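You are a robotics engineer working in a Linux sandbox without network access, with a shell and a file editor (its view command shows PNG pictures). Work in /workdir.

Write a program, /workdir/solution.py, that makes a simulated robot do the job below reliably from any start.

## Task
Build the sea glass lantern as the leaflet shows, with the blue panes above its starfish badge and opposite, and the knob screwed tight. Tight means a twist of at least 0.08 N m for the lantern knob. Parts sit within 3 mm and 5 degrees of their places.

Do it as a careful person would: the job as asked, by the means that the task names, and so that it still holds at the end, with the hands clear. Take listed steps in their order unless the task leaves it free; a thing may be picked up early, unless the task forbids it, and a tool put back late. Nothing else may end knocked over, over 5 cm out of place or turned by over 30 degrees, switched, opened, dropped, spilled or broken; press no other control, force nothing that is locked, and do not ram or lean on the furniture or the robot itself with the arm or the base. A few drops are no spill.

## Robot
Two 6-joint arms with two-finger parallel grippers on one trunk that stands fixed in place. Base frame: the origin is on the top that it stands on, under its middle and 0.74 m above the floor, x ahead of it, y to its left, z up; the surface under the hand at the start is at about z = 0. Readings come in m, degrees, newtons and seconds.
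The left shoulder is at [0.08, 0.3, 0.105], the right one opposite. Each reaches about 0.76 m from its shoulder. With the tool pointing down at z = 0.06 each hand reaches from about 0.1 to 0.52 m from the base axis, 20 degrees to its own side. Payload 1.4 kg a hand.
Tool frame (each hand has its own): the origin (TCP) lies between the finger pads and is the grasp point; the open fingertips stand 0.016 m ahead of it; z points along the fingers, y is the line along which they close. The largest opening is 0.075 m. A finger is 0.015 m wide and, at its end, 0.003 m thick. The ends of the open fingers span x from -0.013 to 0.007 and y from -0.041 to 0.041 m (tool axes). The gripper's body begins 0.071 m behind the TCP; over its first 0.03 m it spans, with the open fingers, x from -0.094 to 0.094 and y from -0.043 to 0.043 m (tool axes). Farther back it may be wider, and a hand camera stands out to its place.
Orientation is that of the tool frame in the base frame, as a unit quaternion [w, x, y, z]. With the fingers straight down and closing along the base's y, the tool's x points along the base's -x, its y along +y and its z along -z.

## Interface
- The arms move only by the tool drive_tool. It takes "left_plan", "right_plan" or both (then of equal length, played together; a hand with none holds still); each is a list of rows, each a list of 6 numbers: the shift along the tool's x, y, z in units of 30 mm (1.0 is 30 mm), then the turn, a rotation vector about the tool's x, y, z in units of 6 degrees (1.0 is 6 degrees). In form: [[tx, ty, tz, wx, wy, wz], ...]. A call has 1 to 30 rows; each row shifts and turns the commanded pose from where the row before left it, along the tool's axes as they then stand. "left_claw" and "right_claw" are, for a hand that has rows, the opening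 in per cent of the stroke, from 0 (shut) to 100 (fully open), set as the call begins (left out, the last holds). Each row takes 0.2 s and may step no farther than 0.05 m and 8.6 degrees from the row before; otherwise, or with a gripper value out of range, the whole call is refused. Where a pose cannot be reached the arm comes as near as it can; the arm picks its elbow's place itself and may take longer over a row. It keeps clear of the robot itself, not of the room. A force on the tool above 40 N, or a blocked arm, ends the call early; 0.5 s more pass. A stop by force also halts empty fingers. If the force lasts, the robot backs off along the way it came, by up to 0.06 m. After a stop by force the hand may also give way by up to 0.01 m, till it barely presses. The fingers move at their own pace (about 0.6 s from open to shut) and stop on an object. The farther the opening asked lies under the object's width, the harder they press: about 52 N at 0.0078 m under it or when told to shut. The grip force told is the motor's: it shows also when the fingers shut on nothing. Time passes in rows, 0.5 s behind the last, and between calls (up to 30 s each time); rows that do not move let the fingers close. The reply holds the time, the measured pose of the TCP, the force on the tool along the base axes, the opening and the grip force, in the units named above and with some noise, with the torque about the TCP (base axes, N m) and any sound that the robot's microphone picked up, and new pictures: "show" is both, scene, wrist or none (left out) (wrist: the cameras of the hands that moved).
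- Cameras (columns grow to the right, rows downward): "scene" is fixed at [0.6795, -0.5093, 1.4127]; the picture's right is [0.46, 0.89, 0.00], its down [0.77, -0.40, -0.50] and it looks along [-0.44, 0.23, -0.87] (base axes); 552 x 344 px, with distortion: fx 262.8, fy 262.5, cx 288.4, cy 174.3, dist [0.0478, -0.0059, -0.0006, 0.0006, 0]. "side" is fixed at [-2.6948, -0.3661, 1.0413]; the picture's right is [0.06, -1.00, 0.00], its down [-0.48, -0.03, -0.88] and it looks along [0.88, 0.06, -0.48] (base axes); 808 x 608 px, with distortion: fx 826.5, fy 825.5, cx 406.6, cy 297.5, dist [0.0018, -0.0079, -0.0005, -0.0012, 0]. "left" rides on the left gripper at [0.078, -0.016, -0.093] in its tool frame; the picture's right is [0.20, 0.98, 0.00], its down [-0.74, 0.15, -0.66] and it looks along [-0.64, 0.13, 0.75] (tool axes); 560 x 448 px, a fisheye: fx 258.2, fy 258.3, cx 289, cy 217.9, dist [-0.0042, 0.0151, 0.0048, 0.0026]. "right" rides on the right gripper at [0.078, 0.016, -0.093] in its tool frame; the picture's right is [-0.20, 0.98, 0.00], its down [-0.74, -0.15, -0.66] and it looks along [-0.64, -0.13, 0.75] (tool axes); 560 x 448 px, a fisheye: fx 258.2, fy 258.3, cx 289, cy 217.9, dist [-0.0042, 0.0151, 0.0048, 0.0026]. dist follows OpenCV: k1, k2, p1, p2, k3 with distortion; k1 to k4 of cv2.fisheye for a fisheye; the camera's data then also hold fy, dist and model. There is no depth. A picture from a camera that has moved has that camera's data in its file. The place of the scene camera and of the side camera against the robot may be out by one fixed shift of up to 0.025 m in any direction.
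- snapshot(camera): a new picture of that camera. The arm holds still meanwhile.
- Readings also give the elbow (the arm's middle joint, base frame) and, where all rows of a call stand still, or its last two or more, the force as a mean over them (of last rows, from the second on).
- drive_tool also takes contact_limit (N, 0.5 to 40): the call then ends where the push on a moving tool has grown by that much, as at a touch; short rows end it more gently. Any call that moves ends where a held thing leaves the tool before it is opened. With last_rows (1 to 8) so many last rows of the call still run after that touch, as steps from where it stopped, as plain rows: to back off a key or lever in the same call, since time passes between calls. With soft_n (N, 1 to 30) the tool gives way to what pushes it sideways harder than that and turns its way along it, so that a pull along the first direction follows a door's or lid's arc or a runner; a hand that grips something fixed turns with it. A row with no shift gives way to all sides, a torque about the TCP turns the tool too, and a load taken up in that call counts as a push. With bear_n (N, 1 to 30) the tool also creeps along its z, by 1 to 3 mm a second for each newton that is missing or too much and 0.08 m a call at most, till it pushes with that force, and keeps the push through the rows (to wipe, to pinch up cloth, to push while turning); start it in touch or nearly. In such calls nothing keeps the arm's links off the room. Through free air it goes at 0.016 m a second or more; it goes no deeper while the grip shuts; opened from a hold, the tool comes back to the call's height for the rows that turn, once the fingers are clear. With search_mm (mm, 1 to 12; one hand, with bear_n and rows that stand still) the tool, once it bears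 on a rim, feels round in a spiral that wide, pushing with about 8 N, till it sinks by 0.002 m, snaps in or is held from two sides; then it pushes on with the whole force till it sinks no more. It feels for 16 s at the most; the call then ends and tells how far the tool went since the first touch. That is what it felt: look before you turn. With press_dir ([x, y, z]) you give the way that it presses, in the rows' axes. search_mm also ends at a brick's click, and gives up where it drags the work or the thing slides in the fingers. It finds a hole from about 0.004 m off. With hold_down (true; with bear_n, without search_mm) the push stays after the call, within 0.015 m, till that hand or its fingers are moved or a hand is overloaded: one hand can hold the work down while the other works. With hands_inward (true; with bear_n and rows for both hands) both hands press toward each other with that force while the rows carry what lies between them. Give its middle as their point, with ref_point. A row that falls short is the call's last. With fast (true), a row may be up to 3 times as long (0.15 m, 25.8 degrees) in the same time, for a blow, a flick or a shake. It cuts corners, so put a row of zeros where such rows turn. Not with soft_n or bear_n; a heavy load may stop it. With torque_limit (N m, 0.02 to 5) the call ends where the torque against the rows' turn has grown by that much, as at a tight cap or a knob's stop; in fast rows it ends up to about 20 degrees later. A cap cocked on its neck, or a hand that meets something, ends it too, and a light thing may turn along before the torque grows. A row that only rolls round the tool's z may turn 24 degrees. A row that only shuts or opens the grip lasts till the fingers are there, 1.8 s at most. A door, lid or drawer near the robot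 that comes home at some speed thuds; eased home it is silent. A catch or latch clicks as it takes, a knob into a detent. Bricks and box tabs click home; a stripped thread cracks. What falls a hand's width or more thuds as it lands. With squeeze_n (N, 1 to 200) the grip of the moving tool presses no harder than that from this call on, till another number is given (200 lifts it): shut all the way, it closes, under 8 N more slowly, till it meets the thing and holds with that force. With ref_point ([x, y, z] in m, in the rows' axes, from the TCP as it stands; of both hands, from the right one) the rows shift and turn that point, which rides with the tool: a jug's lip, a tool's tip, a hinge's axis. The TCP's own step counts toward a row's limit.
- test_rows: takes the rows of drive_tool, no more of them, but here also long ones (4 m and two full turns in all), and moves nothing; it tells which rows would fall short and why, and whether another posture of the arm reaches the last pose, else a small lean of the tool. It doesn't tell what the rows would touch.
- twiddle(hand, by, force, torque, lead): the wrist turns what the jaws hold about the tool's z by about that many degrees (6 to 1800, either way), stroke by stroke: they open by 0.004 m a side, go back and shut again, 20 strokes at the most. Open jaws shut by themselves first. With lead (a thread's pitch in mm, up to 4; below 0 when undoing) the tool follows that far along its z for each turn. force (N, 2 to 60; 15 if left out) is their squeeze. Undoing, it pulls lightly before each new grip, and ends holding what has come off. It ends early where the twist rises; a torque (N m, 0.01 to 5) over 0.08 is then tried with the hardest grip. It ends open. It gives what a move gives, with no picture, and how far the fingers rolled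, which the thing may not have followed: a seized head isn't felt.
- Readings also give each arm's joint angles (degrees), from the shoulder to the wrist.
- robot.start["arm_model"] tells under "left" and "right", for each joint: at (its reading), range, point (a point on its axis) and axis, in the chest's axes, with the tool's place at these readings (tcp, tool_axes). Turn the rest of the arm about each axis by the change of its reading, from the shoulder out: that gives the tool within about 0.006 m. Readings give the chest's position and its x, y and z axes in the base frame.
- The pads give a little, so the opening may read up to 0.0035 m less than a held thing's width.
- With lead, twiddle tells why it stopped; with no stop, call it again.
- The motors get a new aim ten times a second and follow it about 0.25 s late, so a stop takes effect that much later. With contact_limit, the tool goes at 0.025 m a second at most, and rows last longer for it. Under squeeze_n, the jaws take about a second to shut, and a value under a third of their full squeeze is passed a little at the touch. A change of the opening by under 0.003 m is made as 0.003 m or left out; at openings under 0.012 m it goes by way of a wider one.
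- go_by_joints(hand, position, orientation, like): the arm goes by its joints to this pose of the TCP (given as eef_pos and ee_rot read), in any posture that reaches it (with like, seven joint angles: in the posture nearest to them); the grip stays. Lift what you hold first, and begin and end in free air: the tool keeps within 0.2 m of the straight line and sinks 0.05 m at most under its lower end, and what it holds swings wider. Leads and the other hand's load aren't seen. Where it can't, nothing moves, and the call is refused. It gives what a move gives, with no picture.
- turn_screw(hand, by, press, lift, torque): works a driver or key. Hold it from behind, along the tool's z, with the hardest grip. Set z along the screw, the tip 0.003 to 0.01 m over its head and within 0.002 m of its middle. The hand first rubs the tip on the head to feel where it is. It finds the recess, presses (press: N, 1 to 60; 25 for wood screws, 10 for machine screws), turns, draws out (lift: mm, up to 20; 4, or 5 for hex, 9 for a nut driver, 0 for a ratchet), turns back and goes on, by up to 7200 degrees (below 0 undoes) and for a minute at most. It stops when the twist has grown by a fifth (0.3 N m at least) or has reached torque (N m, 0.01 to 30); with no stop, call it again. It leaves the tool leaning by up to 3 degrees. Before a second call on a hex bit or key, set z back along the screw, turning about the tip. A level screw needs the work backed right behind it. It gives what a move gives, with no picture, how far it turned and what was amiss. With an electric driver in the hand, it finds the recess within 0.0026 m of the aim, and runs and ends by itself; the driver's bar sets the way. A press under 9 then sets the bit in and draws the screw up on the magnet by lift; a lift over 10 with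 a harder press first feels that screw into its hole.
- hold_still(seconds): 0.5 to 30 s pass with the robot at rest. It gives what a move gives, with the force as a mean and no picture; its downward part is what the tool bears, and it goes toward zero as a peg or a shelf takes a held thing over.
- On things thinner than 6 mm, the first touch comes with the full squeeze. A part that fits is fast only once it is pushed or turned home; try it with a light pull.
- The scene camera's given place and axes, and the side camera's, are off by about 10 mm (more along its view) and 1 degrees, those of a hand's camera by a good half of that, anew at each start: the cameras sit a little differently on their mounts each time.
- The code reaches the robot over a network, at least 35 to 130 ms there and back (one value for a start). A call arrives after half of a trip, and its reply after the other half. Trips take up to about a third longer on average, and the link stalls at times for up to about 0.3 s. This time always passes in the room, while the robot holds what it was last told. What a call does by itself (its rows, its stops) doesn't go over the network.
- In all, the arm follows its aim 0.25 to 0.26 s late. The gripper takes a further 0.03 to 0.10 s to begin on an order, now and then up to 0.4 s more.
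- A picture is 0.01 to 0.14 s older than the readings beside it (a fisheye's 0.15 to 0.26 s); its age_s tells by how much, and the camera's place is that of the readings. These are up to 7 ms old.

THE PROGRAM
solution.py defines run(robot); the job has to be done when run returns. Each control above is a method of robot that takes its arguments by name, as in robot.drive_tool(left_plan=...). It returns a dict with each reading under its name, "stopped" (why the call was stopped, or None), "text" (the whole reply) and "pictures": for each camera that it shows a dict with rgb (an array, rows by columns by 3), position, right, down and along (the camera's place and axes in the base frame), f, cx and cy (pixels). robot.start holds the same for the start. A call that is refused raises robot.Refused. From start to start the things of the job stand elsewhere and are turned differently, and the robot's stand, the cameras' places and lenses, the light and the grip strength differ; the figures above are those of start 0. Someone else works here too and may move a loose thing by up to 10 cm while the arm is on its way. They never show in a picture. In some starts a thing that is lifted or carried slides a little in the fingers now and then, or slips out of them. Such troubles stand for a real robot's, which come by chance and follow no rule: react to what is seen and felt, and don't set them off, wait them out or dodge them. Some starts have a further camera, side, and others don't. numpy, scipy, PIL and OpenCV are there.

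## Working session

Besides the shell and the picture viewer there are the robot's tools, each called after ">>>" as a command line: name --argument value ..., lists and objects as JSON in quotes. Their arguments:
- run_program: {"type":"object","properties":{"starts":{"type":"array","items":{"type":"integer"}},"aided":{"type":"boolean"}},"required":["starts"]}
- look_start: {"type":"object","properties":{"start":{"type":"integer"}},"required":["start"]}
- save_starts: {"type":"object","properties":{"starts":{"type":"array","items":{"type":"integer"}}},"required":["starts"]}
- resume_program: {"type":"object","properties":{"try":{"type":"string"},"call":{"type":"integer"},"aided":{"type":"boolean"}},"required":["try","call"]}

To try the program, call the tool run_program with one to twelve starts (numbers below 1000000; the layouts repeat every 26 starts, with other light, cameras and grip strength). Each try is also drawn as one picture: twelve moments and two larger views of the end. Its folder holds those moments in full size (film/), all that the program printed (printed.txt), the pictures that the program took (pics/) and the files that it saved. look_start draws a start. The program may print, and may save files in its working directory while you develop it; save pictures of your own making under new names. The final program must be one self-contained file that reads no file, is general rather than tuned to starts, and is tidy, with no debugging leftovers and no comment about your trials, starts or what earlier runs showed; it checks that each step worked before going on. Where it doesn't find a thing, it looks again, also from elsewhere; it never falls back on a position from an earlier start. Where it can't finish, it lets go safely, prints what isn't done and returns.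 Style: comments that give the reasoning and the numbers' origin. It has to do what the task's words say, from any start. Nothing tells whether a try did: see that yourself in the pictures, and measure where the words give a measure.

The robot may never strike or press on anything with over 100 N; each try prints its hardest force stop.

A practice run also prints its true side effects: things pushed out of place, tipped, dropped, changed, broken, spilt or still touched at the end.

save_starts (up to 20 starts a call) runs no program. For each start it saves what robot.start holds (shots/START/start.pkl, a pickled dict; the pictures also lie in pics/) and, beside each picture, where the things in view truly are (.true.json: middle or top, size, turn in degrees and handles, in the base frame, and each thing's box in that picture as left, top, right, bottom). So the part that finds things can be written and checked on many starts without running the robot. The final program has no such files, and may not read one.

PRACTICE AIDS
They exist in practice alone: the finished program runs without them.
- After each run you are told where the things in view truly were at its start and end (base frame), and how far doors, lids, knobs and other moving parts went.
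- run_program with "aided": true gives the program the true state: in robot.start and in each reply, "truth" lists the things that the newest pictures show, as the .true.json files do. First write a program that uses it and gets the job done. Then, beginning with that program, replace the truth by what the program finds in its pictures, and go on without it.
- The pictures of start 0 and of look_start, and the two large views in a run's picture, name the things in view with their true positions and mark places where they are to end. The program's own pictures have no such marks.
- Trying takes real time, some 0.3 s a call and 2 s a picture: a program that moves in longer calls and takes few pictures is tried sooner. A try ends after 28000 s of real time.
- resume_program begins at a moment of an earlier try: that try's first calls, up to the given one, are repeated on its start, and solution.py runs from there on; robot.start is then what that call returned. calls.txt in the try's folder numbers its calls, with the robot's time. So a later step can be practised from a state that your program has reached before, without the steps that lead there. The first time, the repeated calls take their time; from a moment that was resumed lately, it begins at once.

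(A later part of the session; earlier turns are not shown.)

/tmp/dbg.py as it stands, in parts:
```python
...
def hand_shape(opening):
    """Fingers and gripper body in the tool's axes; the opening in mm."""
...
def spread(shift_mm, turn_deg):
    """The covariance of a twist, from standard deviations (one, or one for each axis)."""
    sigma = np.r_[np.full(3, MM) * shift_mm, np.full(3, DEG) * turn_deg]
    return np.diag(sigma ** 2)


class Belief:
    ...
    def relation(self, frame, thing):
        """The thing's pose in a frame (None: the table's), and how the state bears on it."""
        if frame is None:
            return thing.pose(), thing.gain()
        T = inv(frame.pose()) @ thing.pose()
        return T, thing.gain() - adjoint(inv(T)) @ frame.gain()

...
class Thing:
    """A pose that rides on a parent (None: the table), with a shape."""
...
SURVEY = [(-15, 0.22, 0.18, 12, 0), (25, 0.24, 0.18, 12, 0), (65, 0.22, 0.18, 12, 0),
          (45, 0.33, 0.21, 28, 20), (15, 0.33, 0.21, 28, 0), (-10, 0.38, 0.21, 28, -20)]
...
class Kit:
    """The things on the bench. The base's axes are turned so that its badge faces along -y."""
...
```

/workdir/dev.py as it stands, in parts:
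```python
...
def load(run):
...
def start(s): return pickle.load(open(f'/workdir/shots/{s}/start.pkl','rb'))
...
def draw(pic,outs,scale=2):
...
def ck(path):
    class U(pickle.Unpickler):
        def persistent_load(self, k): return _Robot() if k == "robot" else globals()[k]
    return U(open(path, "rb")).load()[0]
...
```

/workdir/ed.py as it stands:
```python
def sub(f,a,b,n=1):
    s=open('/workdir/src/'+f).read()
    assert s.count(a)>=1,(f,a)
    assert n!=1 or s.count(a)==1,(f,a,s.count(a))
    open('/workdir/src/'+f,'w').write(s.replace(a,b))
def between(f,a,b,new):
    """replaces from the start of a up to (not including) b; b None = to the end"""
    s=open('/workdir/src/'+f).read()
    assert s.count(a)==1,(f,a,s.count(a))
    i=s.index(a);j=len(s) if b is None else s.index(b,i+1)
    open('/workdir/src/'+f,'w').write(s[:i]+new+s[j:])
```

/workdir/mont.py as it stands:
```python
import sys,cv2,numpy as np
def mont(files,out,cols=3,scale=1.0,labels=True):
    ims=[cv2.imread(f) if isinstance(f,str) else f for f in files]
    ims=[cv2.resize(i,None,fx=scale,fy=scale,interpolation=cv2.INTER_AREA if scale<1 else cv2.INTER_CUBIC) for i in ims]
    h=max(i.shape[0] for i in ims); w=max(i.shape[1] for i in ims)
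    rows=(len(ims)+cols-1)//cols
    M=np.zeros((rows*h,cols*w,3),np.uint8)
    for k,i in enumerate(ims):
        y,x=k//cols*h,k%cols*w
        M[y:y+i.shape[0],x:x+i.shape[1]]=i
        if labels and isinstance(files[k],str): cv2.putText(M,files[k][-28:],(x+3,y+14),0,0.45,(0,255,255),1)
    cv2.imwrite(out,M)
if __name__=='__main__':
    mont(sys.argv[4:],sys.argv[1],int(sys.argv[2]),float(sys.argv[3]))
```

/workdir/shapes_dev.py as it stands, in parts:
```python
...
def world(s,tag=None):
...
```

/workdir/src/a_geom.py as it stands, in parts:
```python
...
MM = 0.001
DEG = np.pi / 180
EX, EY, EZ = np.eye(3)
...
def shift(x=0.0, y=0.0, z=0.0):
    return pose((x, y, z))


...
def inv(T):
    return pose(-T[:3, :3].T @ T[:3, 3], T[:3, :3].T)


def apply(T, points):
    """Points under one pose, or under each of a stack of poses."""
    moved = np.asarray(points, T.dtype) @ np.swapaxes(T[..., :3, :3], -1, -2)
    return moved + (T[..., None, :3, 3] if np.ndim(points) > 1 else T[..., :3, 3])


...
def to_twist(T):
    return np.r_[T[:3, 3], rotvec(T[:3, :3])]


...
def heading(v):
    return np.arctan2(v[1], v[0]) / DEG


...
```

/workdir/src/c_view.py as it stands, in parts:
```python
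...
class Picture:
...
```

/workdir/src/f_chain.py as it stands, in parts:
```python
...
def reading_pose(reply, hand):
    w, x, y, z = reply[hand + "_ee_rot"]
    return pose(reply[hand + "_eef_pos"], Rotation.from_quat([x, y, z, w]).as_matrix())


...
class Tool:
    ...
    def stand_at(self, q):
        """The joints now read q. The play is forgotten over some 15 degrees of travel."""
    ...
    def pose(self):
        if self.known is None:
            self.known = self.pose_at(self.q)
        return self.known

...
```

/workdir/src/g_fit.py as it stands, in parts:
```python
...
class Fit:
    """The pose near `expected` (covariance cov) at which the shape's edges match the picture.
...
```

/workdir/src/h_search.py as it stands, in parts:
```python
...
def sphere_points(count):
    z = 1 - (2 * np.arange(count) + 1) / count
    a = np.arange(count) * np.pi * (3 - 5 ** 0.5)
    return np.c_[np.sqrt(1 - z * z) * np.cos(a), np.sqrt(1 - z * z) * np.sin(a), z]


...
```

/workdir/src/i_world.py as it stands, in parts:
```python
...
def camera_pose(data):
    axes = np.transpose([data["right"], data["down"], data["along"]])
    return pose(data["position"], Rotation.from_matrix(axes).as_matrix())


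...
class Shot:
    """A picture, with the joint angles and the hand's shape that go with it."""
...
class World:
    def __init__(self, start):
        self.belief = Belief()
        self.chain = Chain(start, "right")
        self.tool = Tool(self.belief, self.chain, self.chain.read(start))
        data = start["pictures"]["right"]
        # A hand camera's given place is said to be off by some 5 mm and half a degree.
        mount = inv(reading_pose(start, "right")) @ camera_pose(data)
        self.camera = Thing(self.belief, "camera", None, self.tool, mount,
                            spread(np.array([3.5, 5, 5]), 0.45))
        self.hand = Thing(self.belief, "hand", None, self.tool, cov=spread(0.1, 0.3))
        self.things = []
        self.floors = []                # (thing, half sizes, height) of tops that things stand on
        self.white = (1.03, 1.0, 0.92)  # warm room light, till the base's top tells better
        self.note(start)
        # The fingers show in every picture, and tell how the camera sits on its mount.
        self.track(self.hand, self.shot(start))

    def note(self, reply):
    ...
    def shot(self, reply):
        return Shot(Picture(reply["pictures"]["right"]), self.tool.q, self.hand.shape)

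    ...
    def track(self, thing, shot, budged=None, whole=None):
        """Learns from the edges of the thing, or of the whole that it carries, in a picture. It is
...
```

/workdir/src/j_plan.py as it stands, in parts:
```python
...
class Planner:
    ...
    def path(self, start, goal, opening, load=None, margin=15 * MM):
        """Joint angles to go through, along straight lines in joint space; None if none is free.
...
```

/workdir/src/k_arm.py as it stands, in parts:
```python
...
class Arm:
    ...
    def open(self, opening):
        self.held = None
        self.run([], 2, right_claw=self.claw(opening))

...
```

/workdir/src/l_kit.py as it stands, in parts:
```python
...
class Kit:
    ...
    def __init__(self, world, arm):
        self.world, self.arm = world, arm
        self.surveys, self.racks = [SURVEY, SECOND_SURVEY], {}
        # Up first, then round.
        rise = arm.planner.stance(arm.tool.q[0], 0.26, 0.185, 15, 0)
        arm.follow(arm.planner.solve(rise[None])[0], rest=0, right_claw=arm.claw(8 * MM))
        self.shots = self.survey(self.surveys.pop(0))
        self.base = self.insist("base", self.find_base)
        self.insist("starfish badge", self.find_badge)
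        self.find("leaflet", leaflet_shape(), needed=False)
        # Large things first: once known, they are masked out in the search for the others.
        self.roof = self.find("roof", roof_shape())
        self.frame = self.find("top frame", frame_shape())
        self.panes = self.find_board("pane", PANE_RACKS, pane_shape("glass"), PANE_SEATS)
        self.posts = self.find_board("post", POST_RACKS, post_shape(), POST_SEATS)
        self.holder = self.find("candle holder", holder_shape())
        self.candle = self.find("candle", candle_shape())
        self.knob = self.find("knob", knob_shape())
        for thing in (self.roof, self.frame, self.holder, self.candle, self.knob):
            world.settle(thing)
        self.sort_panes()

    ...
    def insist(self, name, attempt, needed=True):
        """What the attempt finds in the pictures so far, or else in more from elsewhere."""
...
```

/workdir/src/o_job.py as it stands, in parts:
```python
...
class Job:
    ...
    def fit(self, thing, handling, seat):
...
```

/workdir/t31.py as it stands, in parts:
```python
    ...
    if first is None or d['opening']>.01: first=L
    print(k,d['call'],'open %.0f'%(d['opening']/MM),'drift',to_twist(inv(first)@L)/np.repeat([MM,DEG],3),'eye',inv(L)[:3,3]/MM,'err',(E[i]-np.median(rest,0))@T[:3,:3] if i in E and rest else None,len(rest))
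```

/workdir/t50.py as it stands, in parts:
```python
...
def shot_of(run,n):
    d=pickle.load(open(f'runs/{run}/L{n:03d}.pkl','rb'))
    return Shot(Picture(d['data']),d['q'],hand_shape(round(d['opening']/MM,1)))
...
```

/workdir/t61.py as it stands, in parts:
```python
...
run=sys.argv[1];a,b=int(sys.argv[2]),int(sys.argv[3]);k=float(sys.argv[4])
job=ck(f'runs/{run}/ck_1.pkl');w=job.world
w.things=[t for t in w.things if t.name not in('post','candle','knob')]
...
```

```bash
cd /workdir && cat > t62.py <<'E'
"""how the hand fits in later pictures, and the mount over time"""
from t50 import *
for run in sys.argv[1:]:
    job=ck(f'runs/{run}/ck_1.pkl');w=job.world
    M0=pickle.load(open(f'runs/{run}/L001.pkl','rb'))['mount']
    print(run,'mount',M0[:3,3]/MM,'hand fit %.2f'%w.hand.fit.match,'hand',to_twist(w.hand.local)/np.repeat([MM,DEG],3))
    for n in (7,9,12,30,60,85):
        d=pickle.load(open(f'runs/{run}/L{n:03d}.pkl','rb'));s=shot_of(run,n)
        T=inv(d['mount'])@w.hand.local
        f=Fit(s.picture,s.hand,T,spread(0.01,0.01),[]);g=Fit(s.picture,s.hand,T,spread(3,1.5),[])
        print(n,'mount moved',(to_twist(inv(M0)@d['mount'])/np.repeat([MM,DEG],3)).round(1),'open %.0f'%(d['opening']/MM),'match %.2f wide %.2f'%(f.match,g.match),'score %.0f %.0f'%(f.score,g.score),(g.step/np.repeat([MM,DEG],3)).round(1))
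E
python t62.py 036_start1050 036_start1059 033_start221 032_start218; python - <<'E'
from dev import *
import json
d=json.load(open('runs/036_start1050/pics/000_right.json'));d['rgb']=cv2.imread('runs/036_start1050/pics/000_right.png')[...,::-1]
job=ck('runs/036_start1050/ck_1.pkl');p=Picture(d)
cv2.imwrite('/tmp/m.jpg',draw(p,[job.world.hand.fit]))
E
```

```text
036_start1050 mount [ 76.087  23.489 -91.963] hand fit 0.58 hand [ 0.14   0.053 -0.016  0.5   -0.278 -0.287]
7 mount moved [ 2.1 -1.6 -1.7 -0.5 -0.3 -0.7] open 7 match 0.11 wide 0.95 score 8 67 [-1.4 -2.8  2.8  0.   0.1  0.2]
9 mount moved [ 2.1 -2.  -1.6 -0.6 -0.2 -0.7] open 68 match 0.50 wide 0.92 score 37 69 [-5.7 -4.3  9.6 -0.1  0.1 -0.2]
12 mount moved [ 2.2 -1.8 -2.1 -0.6 -0.2 -0.7] open 49 match 0.40 wide 0.87 score 31 66 [-5.1 -3.9  8.2 -0.1 -0.  -0.5]
30 mount moved [ 3.6 -1.3 -4.1 -0.5 -0.2 -0.6] open 64 match 0.18 wide 0.81 score 14 61 [-4.8 -2.6  7.4 -0.3  0.1 -0. ]
60 mount moved [ 4.6  1.1 -9.3 -0.6 -0.3 -0.5] open 42 match 0.22 wide 0.97 score 15 73 [-3.3 -1.5  1.4 -0.3  0.  -0. ]
85 mount moved [  5.1   1.3 -10.1  -0.6  -0.5  -0.3] open 17 match 0.27 wide 0.76 score 17 55 [-2.9 -1.2  0.5 -0.2  0.2  0.2]
036_start1059 mount [ 80.288  18.224 -92.179] hand fit 0.97 hand [-0.033  0.033 -0.018  0.105 -0.061 -0.134]
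7 mount moved [ 0.2 -0.8  0.1 -0.4  0.1 -0.3] open 9 match 0.68 wide 0.88 score 44 68 [-0.2  0.4 -0.2  0.3 -0.5  0.5]
9 mount moved [ 0.1 -0.5  0.1 -0.3  0.2 -0.3] open 68 match 0.71 wide 0.84 score 50 66 [-0.1  0.4  0.   0.1 -0.2  0.1]
12 mount moved [ 0.  -0.4  0.  -0.2  0.2 -0.3] open 68 match 0.80 wide 0.93 score 59 75 [-0.1  0.4 -0.2  0.1 -0.3  0.1]
30 mount moved [ 0.1 -0.1 -0.1 -0.2  0.1 -0.2] open 37 match 0.71 wide 0.79 score 53 63 [-0.8  0.1  0.8  0.  -0.   0.2]
60 mount moved [-0.2  0.6 -0.7 -0.1  0.1 -0.2] open 17 match 0.66 wide 0.81 score 44 60 [-0.6  0.1 -0.4 -0.   0.   0.3]
85 mount moved [-0.   0.6 -0.8 -0.1  0.1 -0.2] open 3 match 0.52 wide 0.71 score 33 50 [-0.6  0.  -0.6  0.  -0.   0.5]
033_start221 mount [ 75.931  15.325 -83.237] hand fit 0.96 hand [-0.025  0.05  -0.008  0.063 -0.084 -0.106]
7 mount moved [ 0.5 -0.7  0.3 -0.4 -0.1 -0.2] open 9 match 0.77 wide 0.96 score 46 72 [-0.   0.4 -0.5  0.1 -0.1  0. ]
9 mount moved [ 0.5 -0.7  0.2 -0.4  0.1 -0.2] open 68 match 0.63 wide 0.90 score 44 75 [-0.1  0.7 -0.2  0.  -0.1  0.1]
12 mount moved [ 0.1 -0.4  0.3 -0.4  0.2 -0.3] open 48 match 0.78 wide 0.89 score 57 74 [-0.3  0.3 -0.2  0.  -0.   0. ]
30 mount moved [-0.2  0.  -0.2 -0.4  0.2 -0.3] open 17 match 0.63 wide 0.85 score 42 65 [-0.8  0.1 -0.5 -0.1 -0.1 -0.3]
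60 mount moved [-0.2  0.1 -0.2 -0.4  0.2 -0.3] open 3 match 0.39 wide 0.53 score 25 38 [-1.   0.1 -0.9 -0.  -0.8 -0.2]
85 mount moved [-0.1  0.1 -0.2 -0.4  0.1 -0.2] open 22 match 0.55 wide 0.86 score 42 71 [-0.8 -0.  -0.4 -0.1 -0.  -0.3]
032_start218 mount [ 69.976  13.538 -86.543] hand fit 0.93 hand [-0.012  0.028 -0.011  0.103 -0.093 -0.054]
7 mount moved [ 0.2 -0.3  0.1 -0.2  0.1 -0.1] open 7 match 0.67 wide 0.95 score 43 71 [-0.6  0.4  0.4  0.  -0.   0.1]
9 mount moved [-0.  -0.1 -0.1 -0.1  0.2  0. ] open 68 match 0.86 wide 0.93 score 64 75 [-0.2  0.3 -0.1 -0.  -0.1  0. ]
12 mount moved [-0.2  0.  -0.  -0.1  0.3 -0. ] open 48 match 0.86 wide 0.89 score 66 71 [-0.3  0.2  0.2 -0.   0.   0.2]
30 mount moved [-0.4  0.5 -0.2 -0.1  0.3 -0.1] open 17 match 0.62 wide 0.83 score 48 70 [-0.6 -0.  -0.6 -0.1 -0.1 -0.3]
60 mount moved [ 0.   0.6 -0.2 -0.1  0.1  0. ] open 3 match 0.52 wide 0.71 score 35 53 [-0.4  0.1 -0.9  0.1  0.1  0.1]
85 mount moved [ 0.1  0.6 -0.2 -0.1  0.1  0.1] open 22 match 0.48 wide 0.77 score 38 65 [-0.9  0.  -0.1 -0.1 -0.1  0.2]
```

View /tmp/m.jpg

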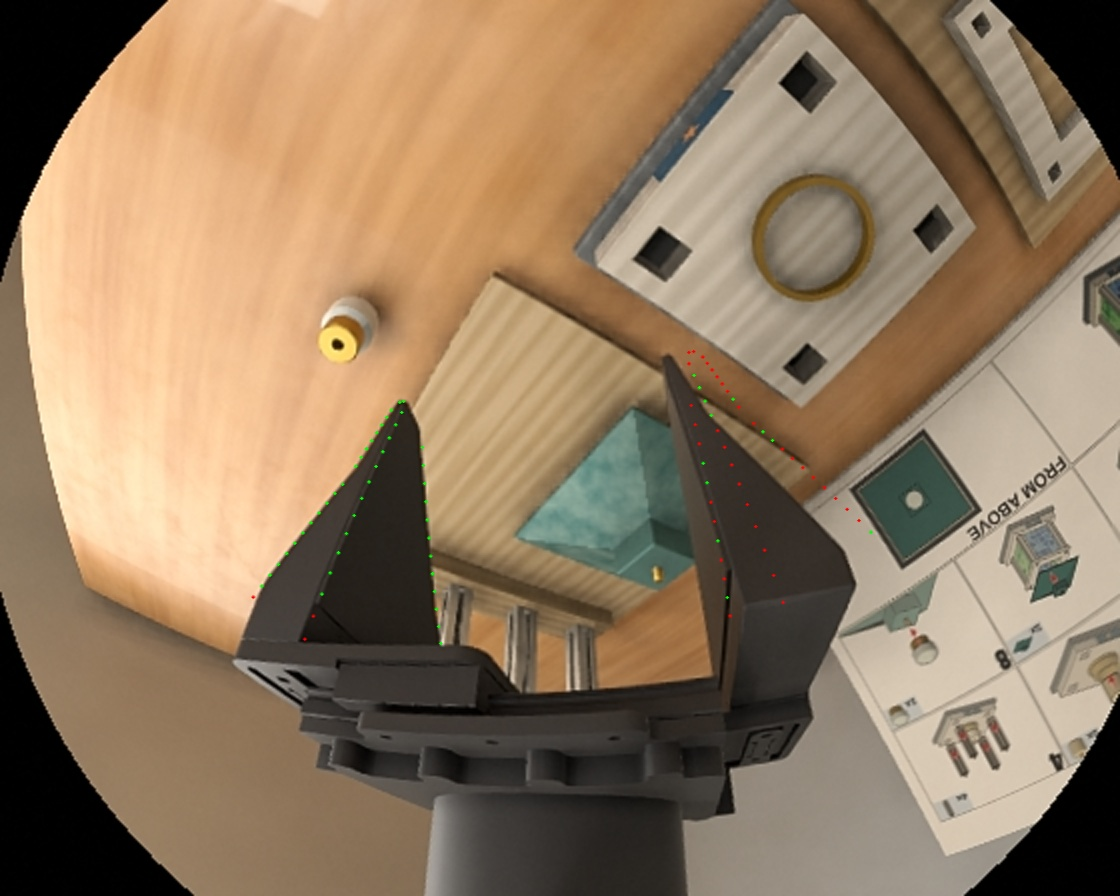

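```bash
cd /workdir; cp -r src old/src_ctx13; ls shots | wc -l; for r in runs/02[59]_* runs/03[0-6]_*; do [ -f $r/ck_1.pkl ] && echo $r; done | wc -l; cat > t63.py <<'E'
from dev import *
for r in sorted(glob.glob('runs/029_*')+glob.glob('runs/03[0-6]_*')):
    if os.path.exists(r+'/ck_1.pkl'):
        w=ck(r+'/ck_1.pkl').world
        print(r[5:],'%.2f'%w.hand.fit.match,(w.hand.fit.step[:3]/MM).round(1),end=' | ')
E
python t63.py
```

```text
40
73
029_start156 0.96 [ 5.7 -0.4 -4.9] | 029_start157 0.95 [-2.4 -4.9  3.1] | 029_start159 0.96 [-6.2 -4.3  4.4] | 029_start161 0.96 [ 8.   1.8 -1.7] | 029_start162 0.97 [-0.7  2.6 -7.6] | 029_start163 0.97 [-6.6 -3.9  2.7] | 029_start164 0.96 [ 5.1 -4.2 -4.4] | 029_start165 0.93 [ 7.2  1.  -4.9] | 029_start166 0.92 [ 4.2  4.9 -3.3] | 029_start168 0.96 [1.8 1.2 1.9] | 029_start169 0.96 [-9.7  6.1 10.1] | 029_start176 0.99 [ 0.2 -5.2 -3.9] | 030_start1 0.97 [-0.4 -5.9 11.4] | 030_start12 0.95 [-7.4 -2.1  8.4] | 030_start13 0.95 [  4.4   8.4 -13.9] | 030_start15 0.90 [-9.  -5.3  7.2] | 030_start17 0.96 [ 6.   1.2 -0.9] | 030_start2 0.94 [-0.5 -0.  -1.9] | 030_start24 0.98 [ 1.5 -3.5 -3.6] | 030_start5 0.93 [ 7.4  1.2 -4.8] | 030_start6 0.96 [-4.6  1.4  3.5] | 030_start8 0.96 [-15.9  -4.4   4.1] | 030_start9 0.91 [2.3 4.7 2.1] | 031_start185 0.95 [-7.1  1.8 -6.9] | 031_start186 0.99 [-3.3 -1.  -0.4] | 031_start192 0.92 [ 13.7   3.2 -10.4] | 031_start193 0.95 [-6.3  1.5  0.7] | 031_start196 0.95 [ 3.4  0.9 -6.8] | 031_start198 0.95 [-10.6  -7.8   8.4] | 031_start200 0.96 [-7.8 -2.   5.1] | 031_start201 0.99 [ 1.8 -2.8  3.7] | 031_start202 0.97 [-2.5 -2.3  4.1] | 031_start203 0.96 [ 0.9  1.  -6.8] | 031_start204 0.98 [ 0.5 -0.5 -0.2] | 031_start207 0.95 [0.1 3.9 1.1] | 032_start208 0.96 [-3.6 -2.2 13.7] | 032_start209 0.96 [ 6.4  1.5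 -0.6] | 032_start211 0.97 [-6.5 -2.7  0.6] | 032_start212 0.97 [ 3.6 -0.7 -5.2] | 032_start218 0.93 [ 8.1  1.  -6.8] | 032_start219 0.97 [-2.9 -4.7  2.2] | 032_start224 0.97 [ 0.9  2.4 -8. ] | 032_start226 0.98 [-5.2  1.   3.7] | 032_start227 0.97 [-0.8 -7.9 -1.5] | 032_start228 0.98 [ 0.7 -3.   1.4] | 032_start230 0.98 [-2.  -3.8  5.8] | 032_start233 0.97 [ 1.5  4.3 -1. ] | 033_start210 0.97 [ 6.7 -2.7 -3.5] | 033_start213 0.95 [ 3.6  1.3 -1.2] | 033_start214 0.97 [-4.6 -5.7  7.2] | 033_start215 0.97 [ 8.2 -0.  -2.4] | 033_start216 0.93 [5.7 1.7 0.6] | 033_start217 0.97 [-1.2  1.8  0.3] | 033_start220 0.95 [ 12.1  -1.  -11.9] | 033_start221 0.96 [ 2.1 -0.2 -9.8] | 033_start222 0.96 [ 8.3  0.8 -9.5] | 033_start223 0.97 [6.3 4.7 6.6] | 033_start225 0.96 [ 5.7  3.1 -6.7] | 033_start244 0.97 [ 4.4 -2.9 -9. ] | 036_start1050 0.58 [ 1.3 -9.6 -1.5] | 036_start1059 0.97 [-3.6 -1.3 -0.9] | 
```

>>> save_starts --starts '[1050,1059,1041,1043,1044,1051,1056,1060,1061,1063,1064,1066,218,227,162,165,157,156,143,149]'

```text
shots/1050: start.pkl, pics/000_scene.true.json, pics/000_right.true.json, pics/000_left.true.json, pics/000_side.true.json
shots/1059: start.pkl, pics/000_scene.true.json, pics/000_right.true.json, pics/000_left.true.json, pics/000_side.true.json
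shots/1041: start.pkl, pics/000_scene.true.json, pics/000_right.true.json, pics/000_left.true.json, pics/000_side.true.json
shots/1043: start.pkl, pics/000_scene.true.json, pics/000_right.true.json, pics/000_left.true.json, pics/000_side.true.json
shots/1044: start.pkl, pics/000_scene.true.json, pics/000_right.true.json, pics/000_left.true.json, pics/000_side.true.json
shots/1051: start.pkl, pics/000_scene.true.json, pics/000_right.true.json, pics/000_left.true.json, pics/000_side.true.json
shots/1056: start.pkl, pics/000_scene.true.json, pics/000_right.true.json, pics/000_left.true.json, pics/000_side.true.json
shots/1060: start.pkl, pics/000_scene.true.json, pics/000_right.true.json, pics/000_left.true.json, pics/000_side.true.json
shots/1061: start.pkl, pics/000_scene.true.json, pics/000_right.true.json, pics/000_left.true.json, pics/000_side.true.json
shots/1063: start.pkl, pics/000_scene.true.json, pics/000_right.true.json, pics/000_left.true.json, pics/000_side.true.json
shots/1064: start.pkl, pics/000_scene.true.json, pics/000_right.true.json, pics/000_left.true.json, pics/000_side.true.json
shots/1066: start.pkl, pics/000_scene.true.json, pics/000_right.true.json, pics/000_left.true.json, pics/000_side.true.json
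shots/218: start.pkl, pics/000_scene.true.json, pics/000_right.true.json, pics/000_left.true.json, pics/000_side.true.json
shots/227: start.pkl, pics/000_scene.true.json, pics/000_right.true.json, pics/000_left.true.json, pics/000_side.true.json
shots/162: start.pkl, pics/000_scene.true.json, pics/000_right.true.json, pics/000_left.true.json, pics/000_side.true.json
shots/165: start.pkl, pics/000_scene.true.json, pics/000_right.true.json, pics/000_left.true.json, pics/000_side.true.json
shots/157: start.pkl, pics/000_scene.true.json, pics/000_right.true.json, pics/000_left.true.json, pics/000_side.true.json
shots/156: start.pkl, pics/000_scene.true.json, pics/000_right.true.json, pics/000_left.true.json, pics/000_side.true.json
shots/143: start.pkl, pics/000_scene.true.json, pics/000_right.true.json, pics/000_left.true.json, pics/000_side.true.json
shots/149: start.pkl, pics/000_scene.true.json, pics/000_right.true.json, pics/000_left.true.json, pics/000_side.true.json
```

```bash
cd /workdir && python - <<'E'
from ed import *
sub('i_world.py','''        # A hand camera's given place is said to be off by some 5 mm and half a degree.
        mount = inv(reading_pose(start, "right")) @ camera_pose(data)
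        self.camera = Thing(self.belief, "camera", None, self.tool, mount,
                            spread(np.array([3.5, 5, 5]), 0.45))
''','''        # A hand camera's given place is said to be off by a good 5 mm and half a degree.
        mount = inv(reading_pose(start, "right")) @ camera_pose(data)
        self.camera = Thing(self.belief, "camera", None, self.tool, mount,
                            spread(np.array([4.5, 6, 6]), 0.45))
''')
sub('i_world.py','''        # The fingers show in every picture, and tell how the camera sits on its mount.
        self.track(self.hand, self.shot(start))
''','''        self.sighted = self.sight_fingers(self.shot(start))

    def sight_fingers(self, shot):
        """The fingers tell how the camera sits on its mount. A fit from far off may find only one
        of them, so it is begun from places all round. Both together match 0.9 or better."""
        T, H = self.belief.relation(self.camera, self.hand)
        fit = max((Fit(shot.picture, shot.hand, shift(*step) @ T, H @ self.belief.cov @ H.T, [])
                   for step in 8 * MM * np.vstack([0 * EZ, sphere_points(12)])), key=lambda fit: fit.score)
        if fit.match > 0.8:
            self.camera.local = self.camera.local @ shift(*(T - fit.pose)[:3, 3])
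            self.track(self.hand, shot)
        return fit.match > 0.8
''')
sub('l_kit.py','''        self.base = self.insist("base", self.find_base)
''','''        self.insist("gripper", lambda: world.sighted or any(map(world.sight_fingers, self.shots)))
        self.base = self.insist("base", self.find_base)
''')
E
cat > t64.py <<'E'
from dev import *
rnd=np.random.default_rng(1);bad=0;N=0
for s in sorted(map(int,os.listdir('shots'))):
    st=start(s);t=time.time();w=World(st);t=time.time()-t
    if not w.sighted: print(s,'NOT SIGHTED');continue
    M0=inv(reading_pose(st,'right'))@camera_pose(st['pictures']['right'])
    ref=w.camera.local;line='%d %.2f %s %.1fs'%(s,w.hand.fit.match,(to_twist(inv(M0)@ref)/np.repeat([MM,DEG],3)).round(1),t)
    for k in range(3):
        d=dict(st['pictures']['right']);d['position']=np.array(d['position'])+rnd.normal(size=3)*6*MM
        v=World({**st,'pictures':{'right':d}});N+=1
        e=np.linalg.norm((v.camera.local-ref)[:3,3])/MM
        if not v.sighted or e>1: bad+=1;line+=' BAD(%s %.1f)'%(v.sighted,e)
    if 'BAD' in line or s>1000: print(line)
print(bad,N)
E
python t64.py
```

```text
13 0.95 [-7.4 -4.2 14.5  0.2  0.  -0. ] 0.3s BAD(False 25.0)
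1041 0.94 [-5.   0.2  3.7  0.1  0.3  0.1] 0.3s
1043 0.96 [ 0.2 -0.8 -0.6  0.6  0.2  0.2] 0.3s
1044 0.98 [-1.7 -2.2 -0.5  0.3  0.1  0.1] 0.3s
1050 0.95 [ 14.1  -0.4 -12.7   0.1   0.1  -0.3] 0.3s
1051 0.95 [ 3.7 -0.7  0.5  0.3  0.   0.1] 0.3s
1056 0.93 [-3.7 -1.9 -6.4  0.1  0.  -0.1] 0.2s
1059 0.97 [ 0.4 -3.3 -1.8  0.   0.1 -0.1] 0.3s
1060 0.96 [ 0.3  4.1 -9.8  0.1 -0.  -0. ] 0.3s
1061 0.93 [ 2.2 -2.7 -6.2  0.2  0.3  0.1] 0.3s
1063 0.97 [ -2.5   0.5 -11.4  -0.   -0.1  -0.2] 0.3s
1064 0.97 [ 4.5 -1.8  1.4 -0.   0.1  0.3] 0.3s
1066 0.95 [ 2.8  4.7 -1.1  0.1  0.1 -0. ] 0.3s
1 180
```

```bash
cd /workdir && sed -i 's/for step in 8 \* MM \* np.vstack(\[0 \* EZ, sphere_points(12)\])), key=lambda fit: fit.score)/for step in 10 * MM * np.vstack([0 * EZ, sphere_points(20)])), key=lambda fit: fit.score)/' src/i_world.py && python - <<'E'
from dev import *
st=start(1059);M0=inv(reading_pose(st,'right'))@camera_pose(st['pictures']['right'])
for n in (3,6,8):
    print(np.abs(cv2.imread(f'runs/034_start1059/pics/{n:03d}_right.png').astype(int)-cv2.imread(sorted(glob.glob('runs/036_start1059/pics/*_right.png'))[(0,3,6,8).index(n)])).mean())
for n in (197,199,201,208,210,212,214,216,219,221,223,225,226,260,261,263,265,267,269,272,274):
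    T=camera_pose(json.load(open(f'runs/034_start1059/pics/{n:03d}_right.json')))@inv(M0)
    print(n,T[:3,3],'z',T[:3,2].round(2),'y',T[:3,1].round(2),'ahead',apply(T,(0,0,0.045)))
E
grep -n -A12 "===== blue pane" runs/036_start1059/log.txt | cut -c1-170 | head -32; grep "^   L" runs/036_start1059/log.txt | cut -c1-150 | sed -n '7,32p'
```

```text
1.1491948341836735
0.7179528061224489
1.0771298363095239
197 [ 0.3   -0.206  0.139] z [ 0.41  0.45 -0.79] y [-0.7   0.71  0.04] ahead [ 0.319 -0.186  0.103]
199 [ 0.194 -0.045  0.121] z [ 0.7  -0.26 -0.67] y [ 0.34  0.94 -0.01] ahead [ 0.225 -0.057  0.091]
201 [ 0.162 -0.033  0.149] z [ 0.7  -0.17 -0.69] y [0.28 0.96 0.05] ahead [ 0.194 -0.041  0.118]
208 [ 0.139 -0.046  0.233] z [ 0.05  0.49 -0.87] y [-0.98  0.18  0.04] ahead [ 0.141 -0.024  0.194]
210 [ 0.189 -0.137  0.152] z [-0.17  0.86 -0.49] y [-0.99 -0.17  0.04] ahead [ 0.182 -0.098  0.131]
212 [ 0.125 -0.012  0.236] z [ 0.05  0.49 -0.87] y [-0.98  0.18  0.04] ahead [0.128 0.01  0.196]
214 [ 0.222 -0.042  0.204] z [-0.38  0.61 -0.69] y [-0.87 -0.5   0.04] ahead [ 0.204 -0.015  0.173]
216 [ 0.199 -0.088  0.236] z [ 0.22  0.43 -0.87] y [-0.86  0.51  0.04] ahead [ 0.209 -0.069  0.196]
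219 [ 0.105 -0.054  0.201] z [ 0.64  0.24 -0.73] y [-0.34  0.94  0.01] ahead [ 0.133 -0.044  0.168]
221 [0.266 0.063 0.182] z [-0.12  0.5  -0.86] y [-0.98 -0.17  0.04] ahead [0.261 0.085 0.143]
223 [0.185 0.084 0.163] z [ 0.64  0.24 -0.73] y [-0.33  0.94  0.02] ahead [0.214 0.095 0.13 ]
225 [0.28  0.088 0.143] z [-0.62  0.63 -0.47] y [-0.73 -0.68  0.05] ahead [0.252 0.116 0.121]
226 [0.264 0.108 0.113] z [-0.64  0.59 -0.49] y [-0.7  -0.72  0.04] ahead [0.236 0.135 0.091]
260 [ 0.154 -0.023  0.148] z [-0.52  0.51 -0.69] y [-0.72 -0.69  0.03] ahead [0.13  0.    0.117]
261 [ 0.145 -0.012  0.118] z [-0.53  0.51 -0.68] y [-0.72 -0.69  0.04] ahead [0.121 0.01  0.087]
263 [ 0.168 -0.036  0.149] z [-0.53  0.51 -0.68] y [-0.72 -0.69  0.05] ahead [ 0.144 -0.013  0.118]
265 [ 0.372 -0.176  0.193] z [ 0.23  0.   -0.97] y [0.02 1.   0.  ] ahead [ 0.382 -0.176  0.149]
267 [ 0.365 -0.237  0.181] z [ 0.22  0.44 -0.87] y [-0.86  0.51  0.04] ahead [ 0.375 -0.217  0.142]
269 [ 0.152 -0.037  0.235] z [ 0.45  0.17 -0.88] y [-0.33  0.94  0.02] ahead [ 0.172 -0.03   0.196]
272 [ 0.233 -0.103  0.235] z [ 0.06  0.5  -0.86] y [-0.98  0.18  0.04] ahead [ 0.235 -0.08   0.196]
274 [ 0.129 -0.019  0.189] z [ 0.17  0.16 -0.97] y [-0.63  0.78  0.02] ahead [ 0.137 -0.012  0.145]
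493:===== blue pane
494-choose blue pane cost 9.3 tilt 60 height 79 x -5 goal 1 [ 0.    0.    1.    0.44 -0.14  0.03]
495-  #167 t407 rows 0 sync=1 F [-2.  1. -4.] w 42.2/0 dq [ 0.2 -0.1  0.3 -0.7  0.7  0.6] 
496-  #168 t413 rows 27 right_c=29.3 F [-2. -1. -0.] w 22.4/0 dq [-0.  -0.4  0.1 -0.4  0.6  0.6] 
497-   L71  board 0.36 pane 0.99 pane 0.88(1.3) pane 0.83 pane 0.99
498-  #169 t415 rows 7  F [ 1. -0.  1.] w 22.4/0 dq [ 0.  -0.1 -0.1  0.4  0.4 -0.5] 
499-   L72  frame 0.98 board 0.39 pane 0.97 pane 1.00 pane 0.82 pane 0.97
500-  #170 t417 rows 6  F [ 0. -1.  1.] w 22.4/0 dq [ 0.   0.  -0.3  0.7  0.  -0.6] 
501-grip miss [ 0.42 -1.32 -0.63]
502-  #171 t419 rows 6 right_c=0 squeeze=40 F [-2. -2.  0.] w 3.0/53 dq [ 0.   0.  -0.  -0.1 -0.   0. ] 
503-  #172 t421 rows 7  F [ 0.  0. -3.] w 3.0/53 dq [ 0.2  0.4 -0.1 -0.4  0.4 -0.1] 
504-   L73  board 0.40 pane 0.95 pane 1.00(2.0) pane 0.78 pane 0.95
505-in hand [-1.47  0.07  2.17  0.07  0.39  0.06] opening 0.003
--
561:===== blue pane
562-choose blue pane cost 5.7 tilt 60 height 84 x -5 goal 1 [ 0.    0.    1.    0.37 -0.21  0.03]
563-  #198 t474 rows 0 sync=1 F [-4. -0. -3.] w 22.0/0 dq [ 0.1 -0.3  0.3 -0.6  0.5  0.6] 
564-  #199 t480 rows 24 right_c=29.3 F [-1. -1.  0.] w 22.0/0 dq [-0.1 -0.6  0.6 -0.8  0.8  0.7] 
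565-   L82  board 0.29 pane 0.74 pane 0.89 pane 0.95
566-  #200 t482 rows 6  F [6. 3. 1.] w 22.0/0 dq [-0.1  0.6 -0.7  0.7  0.5 -0.5] 
567-   L83  board 0.37 pane 0.90(1.0) pane 0.88 pane 1.00
568-  #201 t484 rows 6  F [ 4.  2. -0.] w 22.0/0 dq [-0.   0.   0.3 -0.2  0.4  0.2] 
569-grip miss [-0.51 -0.88  1.46]
570-  #202 t486 rows 6 right_c=0 squeeze=40 F [2. 1. 0.] w 3.0/53 dq [-0.1  0.   0.3 -0.2  0.4  0.2] 
571-  #203 t488 rows 7  F [-0.  0. -3.] w 3.0/53 dq [ 0.   0.1  0.3 -0.4  0.5 -0.1] 
572-   L84  board 0.46(1.9) pane 0.84 pane 0.88(1.2) pane 0.99
573-in hand [-0.28  0.17  1.47  0.13  0.17  0.05] opening 0.003
   L7  base 0.90(2.0) leafl 0.99(2.6) roof 0.88 frame 0.98 board 0.95(2.1) board 0.90 post 0.68 holde 0.95 candl 0.89 knob 0.88(2.2)
   L8  base 0.95(2.9) frame 0.93(1.3) board 0.65 pane 0.75 pane 0.83 holde 0.93 candl 0.82
   L9  base 0.84 leafl 0.73 roof 0.92 frame 0.96 board 0.66 pane 0.93 pane 0.96 pane 0.82 pane 0.93 board 0.90 post 0.75 post 0.85 holde 0.89 candl 0.
   L10  base 0.84(1.2) leafl 0.66(1.1) roof 0.92 frame 0.94 board 0.63 pane 0.91 pane 0.91 pane 0.78 pane 0.80 board 0.86 post 0.90 post 0.87 holde 0.
   L11  base 0.92 leafl 0.85(1.8) roof 0.86(2.4) frame 1.00 board 0.99 board 0.89 post 0.79 post 0.62 post 0.41 knob 0.81
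   L12  base 0.89 leafl 0.79(2.1) roof 0.80 frame 0.94 board 0.63 pane 0.75 pane 0.75 pane 0.88 pane 0.86 board 0.81 post 0.86 post 0.85 post 0.88 hol
   L13  base 0.90(1.5) leafl 0.72(1.3) roof 1.00 frame 0.97 board 0.90 board 0.91 post 0.73 holde 0.16 candl 0.84 knob 0.81
   L14  base 0.93(2.1) frame 0.93 board 0.64 pane 0.98(1.3) pane 0.82 pane 0.76 holde 0.17 candl 0.86
   L15  base 0.92(1.3) leafl 0.98(2.8) roof 0.90 frame 0.98 board 0.65 pane 0.69 pane 1.00 pane 1.00 board 0.98 holde 0.91(1.5) candl 0.78 knob 0.83
   L16  base 0.90 leafl 0.70 frame 0.93 board 0.57 pane 0.97 pane 0.93 pane 0.75 pane 0.95 holde 0.88(1.1)
   L17  base 0.72(1.5) frame 0.97(1.4) board 0.60 pane 0.99 pane 1.00 pane 1.00 post 0.73 post 0.73 holde 0.91 candl 0.77 knob 0.62
   L18  base 0.50 frame 0.94 board 0.69 pane 0.98 pane 0.94 pane 1.00 post 0.74 post 0.72 holde 0.86 candl 0.74 knob 0.85
   L19  base 0.36 frame 0.87 board 0.65 pane 1.00 pane 0.93 pane 1.00 post 0.72 post 0.67 holde 0.85 candl 0.72 knob 0.80
   L20  base 0.94 leafl 0.50 roof 0.87 frame 0.87(1.4) board 0.55 pane 1.00 pane 0.79 pane 0.84 board 0.96 holde 0.91 candl 0.75
   L21  base 0.96 roof 0.85 frame 0.86 board 0.55 pane 1.00 pane 0.90 pane 0.72 board 0.90 holde 0.90 candl 0.72
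   L22  base 0.93 roof 0.82 frame 0.81 board 0.48 pane 1.00 pane 0.83 pane 0.67 pane 0.54 board 0.91 holde 0.84 candl 0.75
   L23  base 0.98 leafl 0.54 roof 0.86 frame 1.00(2.3) board 0.60 pane 0.95 pane 0.81 pane 0.68 pane 0.94 board 0.86 holde 0.91 candl 0.79
   L24  base 0.79 leafl 0.56(1.0) frame 0.92 board 0.69 pane 0.72 pane 0.84 holde 0.82 candl 0.93
   L25  base 0.86 leafl 0.55 roof 0.77 frame 1.00(1.1) board 0.99 board 0.84 post 0.69 post 0.69 post 0.75 holde 0.76 candl 0.95 knob 0.77
   L26  base 0.70 leafl 0.55 roof 0.92 frame 0.98(1.9) board 0.73 pane 0.71 pane 0.82 pane 0.94 pane 1.00 board 0.81 post 0.64 post 0.77 post 0.75 pos
   L27  base 0.76(1.0) leafl 0.92 roof 0.90 board 0.63 pane 0.84 pane 0.89 pane 0.63 pane 0.82 board 0.85 post 0.81 post 0.84 post 0.76 holde 0.83 can
   L28  base 0.78 leafl 0.94 roof 0.90 board 0.69 pane 0.79 pane 0.79 pane 0.79 pane 0.99 board 0.80 post 0.77 post 0.86 post 0.86 holde 0.88 candl 0.
   L29  base 0.87 leafl 1.00 roof 0.92 board 0.83 post 0.98 post 0.94 post 0.85 holde 0.78 candl 0.81 knob 0.75
   L30  base 0.88(1.6) roof 0.91 board 0.78 post 1.00 post 1.00 post 0.86 candl 0.75 knob 0.70
   L31  base 0.87(1.4) roof 0.92 board 0.74 post 0.99 post 1.00 post 0.92 candl 0.81 knob 0.79
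   L32  base 0.85(1.2) leafl 1.00 roof 0.88 board 0.90 post 0.94 post 0.90 post 0.91 holde 0.88 candl 0.88(12.1) knob 0.79
```

```bash
cd /workdir && cat > t65.py <<'E'
"""offline Kit on stored survey pictures"""
from t50 import *
class Fake(Kit):
    def __init__(self,world,shots):
        class A:
            class planner:
                stance=staticmethod(lambda *a:np.eye(4));solve=staticmethod(lambda *a:[0])
            class tool: q=[0]
            follow=claw=staticmethod(lambda *a,**k:0)
        self.sets=[shots,[]]
        Kit.__init__(self,world,A)
    def survey(self,stances):
        S=self.sets.pop(0)
        if not S: print('SECOND SURVEY')
        for s in S: self.world.tool.stand_at(s.q);self.world.hand.shape=s.hand
        return S
def survey_of(run,pics=None):
    S=[]
    for n in range(1,7):
        d=pickle.load(open(f'runs/{run}/L{n:03d}.pkl','rb'))
        if pics: d['data']['rgb']=cv2.imread(sorted(glob.glob(f'runs/{pics}/pics/*_right.png'))[n])[...,::-1]
        S.append(Shot(Picture(d['data']),d['q'],hand_shape(round(d['opening']/MM,1))))
    return S
if __name__=='__main__':
    k=Fake(World(start(1059)),survey_of('036_start1059','034_start1059'))
    for t in k.world.things: print("FOUND", t.name, apply(t.pose(), t.shape.middle).round(3).tolist(), "%.0f" % heading(t.pose()[:3, 0]))
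E
python t65.py | sed -n '19,40p;55,80p'; mv src /tmp/src_new; cp -r old/src_ctx13 src; python t65.py | sed -n '23,30p;54,70p'; rm -r src; mv /tmp/src_new src
```

```text
  seed [0.269 0.087 0.003] tilt 1 colour 0.12 match 0.56 worth 0.46
  seed [-0.011  0.016 -0.001] tilt 2 colour 0.11 match 0.29 worth 0.00
  seed [-0.026  0.041 -0.001] tilt 0 colour 0.10 match 0.29 worth 0.00
  seed [0.56  0.298 0.001] tilt 2 colour 0.10 match 0.34 worth 0.03
  seed [0.516 0.31  0.001] tilt 3 colour 0.10 match 0.35 worth 0.03
  seed [ 0.215 -0.002 -0.   ] tilt 3 colour 0.19 match 0.53 worth 0.61
  seed [ 0.146  0.064 -0.006] tilt 1 colour 0.16 match 0.60 worth 0.75
  seed [ 0.167 -0.077 -0.001] tilt 0 colour 0.15 match 0.58 worth 0.56
  seed [ 0.238 -0.084  0.006] tilt 2 colour 0.12 match 0.38 worth 0.14
  seed [ 0.572 -0.315 -0.005] tilt 1 colour 0.12 match 0.51 worth 0.47
  seed [ 0.322  0.077 -0.   ] tilt 3 colour 0.12 match 0.47 worth 0.27
  seed [ 0.581 -0.33  -0.   ] tilt 1 colour 0.25 match 0.80 worth 4.92
  seed [ 0.718 -0.465 -0.002] tilt 1 colour 0.17 match 0.74 worth 2.65
  seed [ 0.538 -0.378 -0.004] tilt 2 colour 0.16 match 0.63 worth 1.46
  seed [ 0.686 -0.303  0.   ] tilt 2 colour 0.12 match 0.53 worth 0.63
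  seed [0.259 0.013 0.002] tilt 3 colour 0.11 match 0.43 worth 0.16
  seed [ 0.604 -0.249  0.001] tilt 3 colour 0.11 match 0.46 worth 0.34
  seed [ 0.259 -0.098  0.026] tilt 135 colour 0.35 match 0.89 worth 2.28
  seed [ 0.27  -0.091  0.022] tilt 170 colour 0.35 match 0.93 worth 2.83
  seed [ 0.267 -0.095  0.005] tilt 11 colour 0.32 match 0.90 worth 3.22
  seed [ 0.258 -0.09   0.027] tilt 129 colour 0.32 match 0.75 worth 1.44
  seed [ 0.253 -0.105  0.026] tilt 97 colour 0.31 match 0.73 worth 1.24
FOUND roof [0.521, -0.307, 0.039] 47
FOUND top frame [0.333, 0.012, 0.013] 43
FOUND pane board [0.157, 0.062, 0.011] 162
FOUND blue pane [0.255, 0.117, 0.055] 162
FOUND green pane [0.236, 0.065, 0.055] 162
FOUND green pane [0.219, 0.012, 0.055] 162
FOUND blue pane [0.201, -0.042, 0.055] 162
FOUND post board [0.584, -0.327, 0.012] -45
FOUND post [0.593, -0.454, 0.069] -45
FOUND post [0.633, -0.415, 0.069] -45
FOUND post [0.671, -0.375, 0.069] -45
FOUND post [0.712, -0.336, 0.069] -45
FOUND candle holder [0.267, -0.093, 0.017] 14
FOUND candle [0.19, -0.174, 0.019] -44
FOUND knob [0.398, -0.409, 0.016] 101
  seed [ 0.253  0.006 -0.   ] tilt 1 colour 0.31 match 0.84 worth 4.20
  seed [ 0.148  0.058 -0.001] tilt 2 colour 0.16 match 0.55 worth 0.60
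  seed [ 0.167 -0.066 -0.   ] tilt 0 colour 0.13 match 0.56 worth 0.46
  seed [ 0.584 -0.354 -0.003] tilt 3 colour 0.11 match 0.37 worth 0.11
  seed [ 0.324  0.084 -0.003] tilt 1 colour 0.11 match 0.46 worth 0.24
  seed [ 0.231 -0.093 -0.   ] tilt 1 colour 0.11 match 0.34 worth 0.07
  seed [ 0.582 -0.331 -0.001] tilt 2 colour 0.25 match 0.80 worth 4.98
  seed [ 0.54  -0.376 -0.004] tilt 1 colour 0.17 match 0.63 worth 1.62
FOUND base [0.403, -0.176, 0.019] -45
FOUND leaflet [0.656, -0.028, 0.133] -47
FOUND roof [0.521, -0.308, 0.039] 46
FOUND top frame [0.333, 0.011, 0.013] 43
FOUND pane board [0.252, 0.005, 0.011] -45
FOUND green pane [0.139, -0.002, 0.055] -46
FOUND blue pane [0.18, 0.038, 0.055] -45
FOUND green pane [0.219, 0.078, 0.055] -45
FOUND blue pane [0.26, 0.117, 0.055] -46
FOUND post board [0.584, -0.328, 0.012] -45
FOUND post [0.593, -0.456, 0.069] -45
FOUND post [0.632, -0.416, 0.069] -45
FOUND post [0.671, -0.376, 0.069] -45
FOUND post [0.712, -0.337, 0.069] -45
FOUND candle holder [0.266, -0.095, 0.019] -10
FOUND candle [0.19, -0.174, 0.019] -43
FOUND knob [0.398, -0.41, 0.016] 102
```

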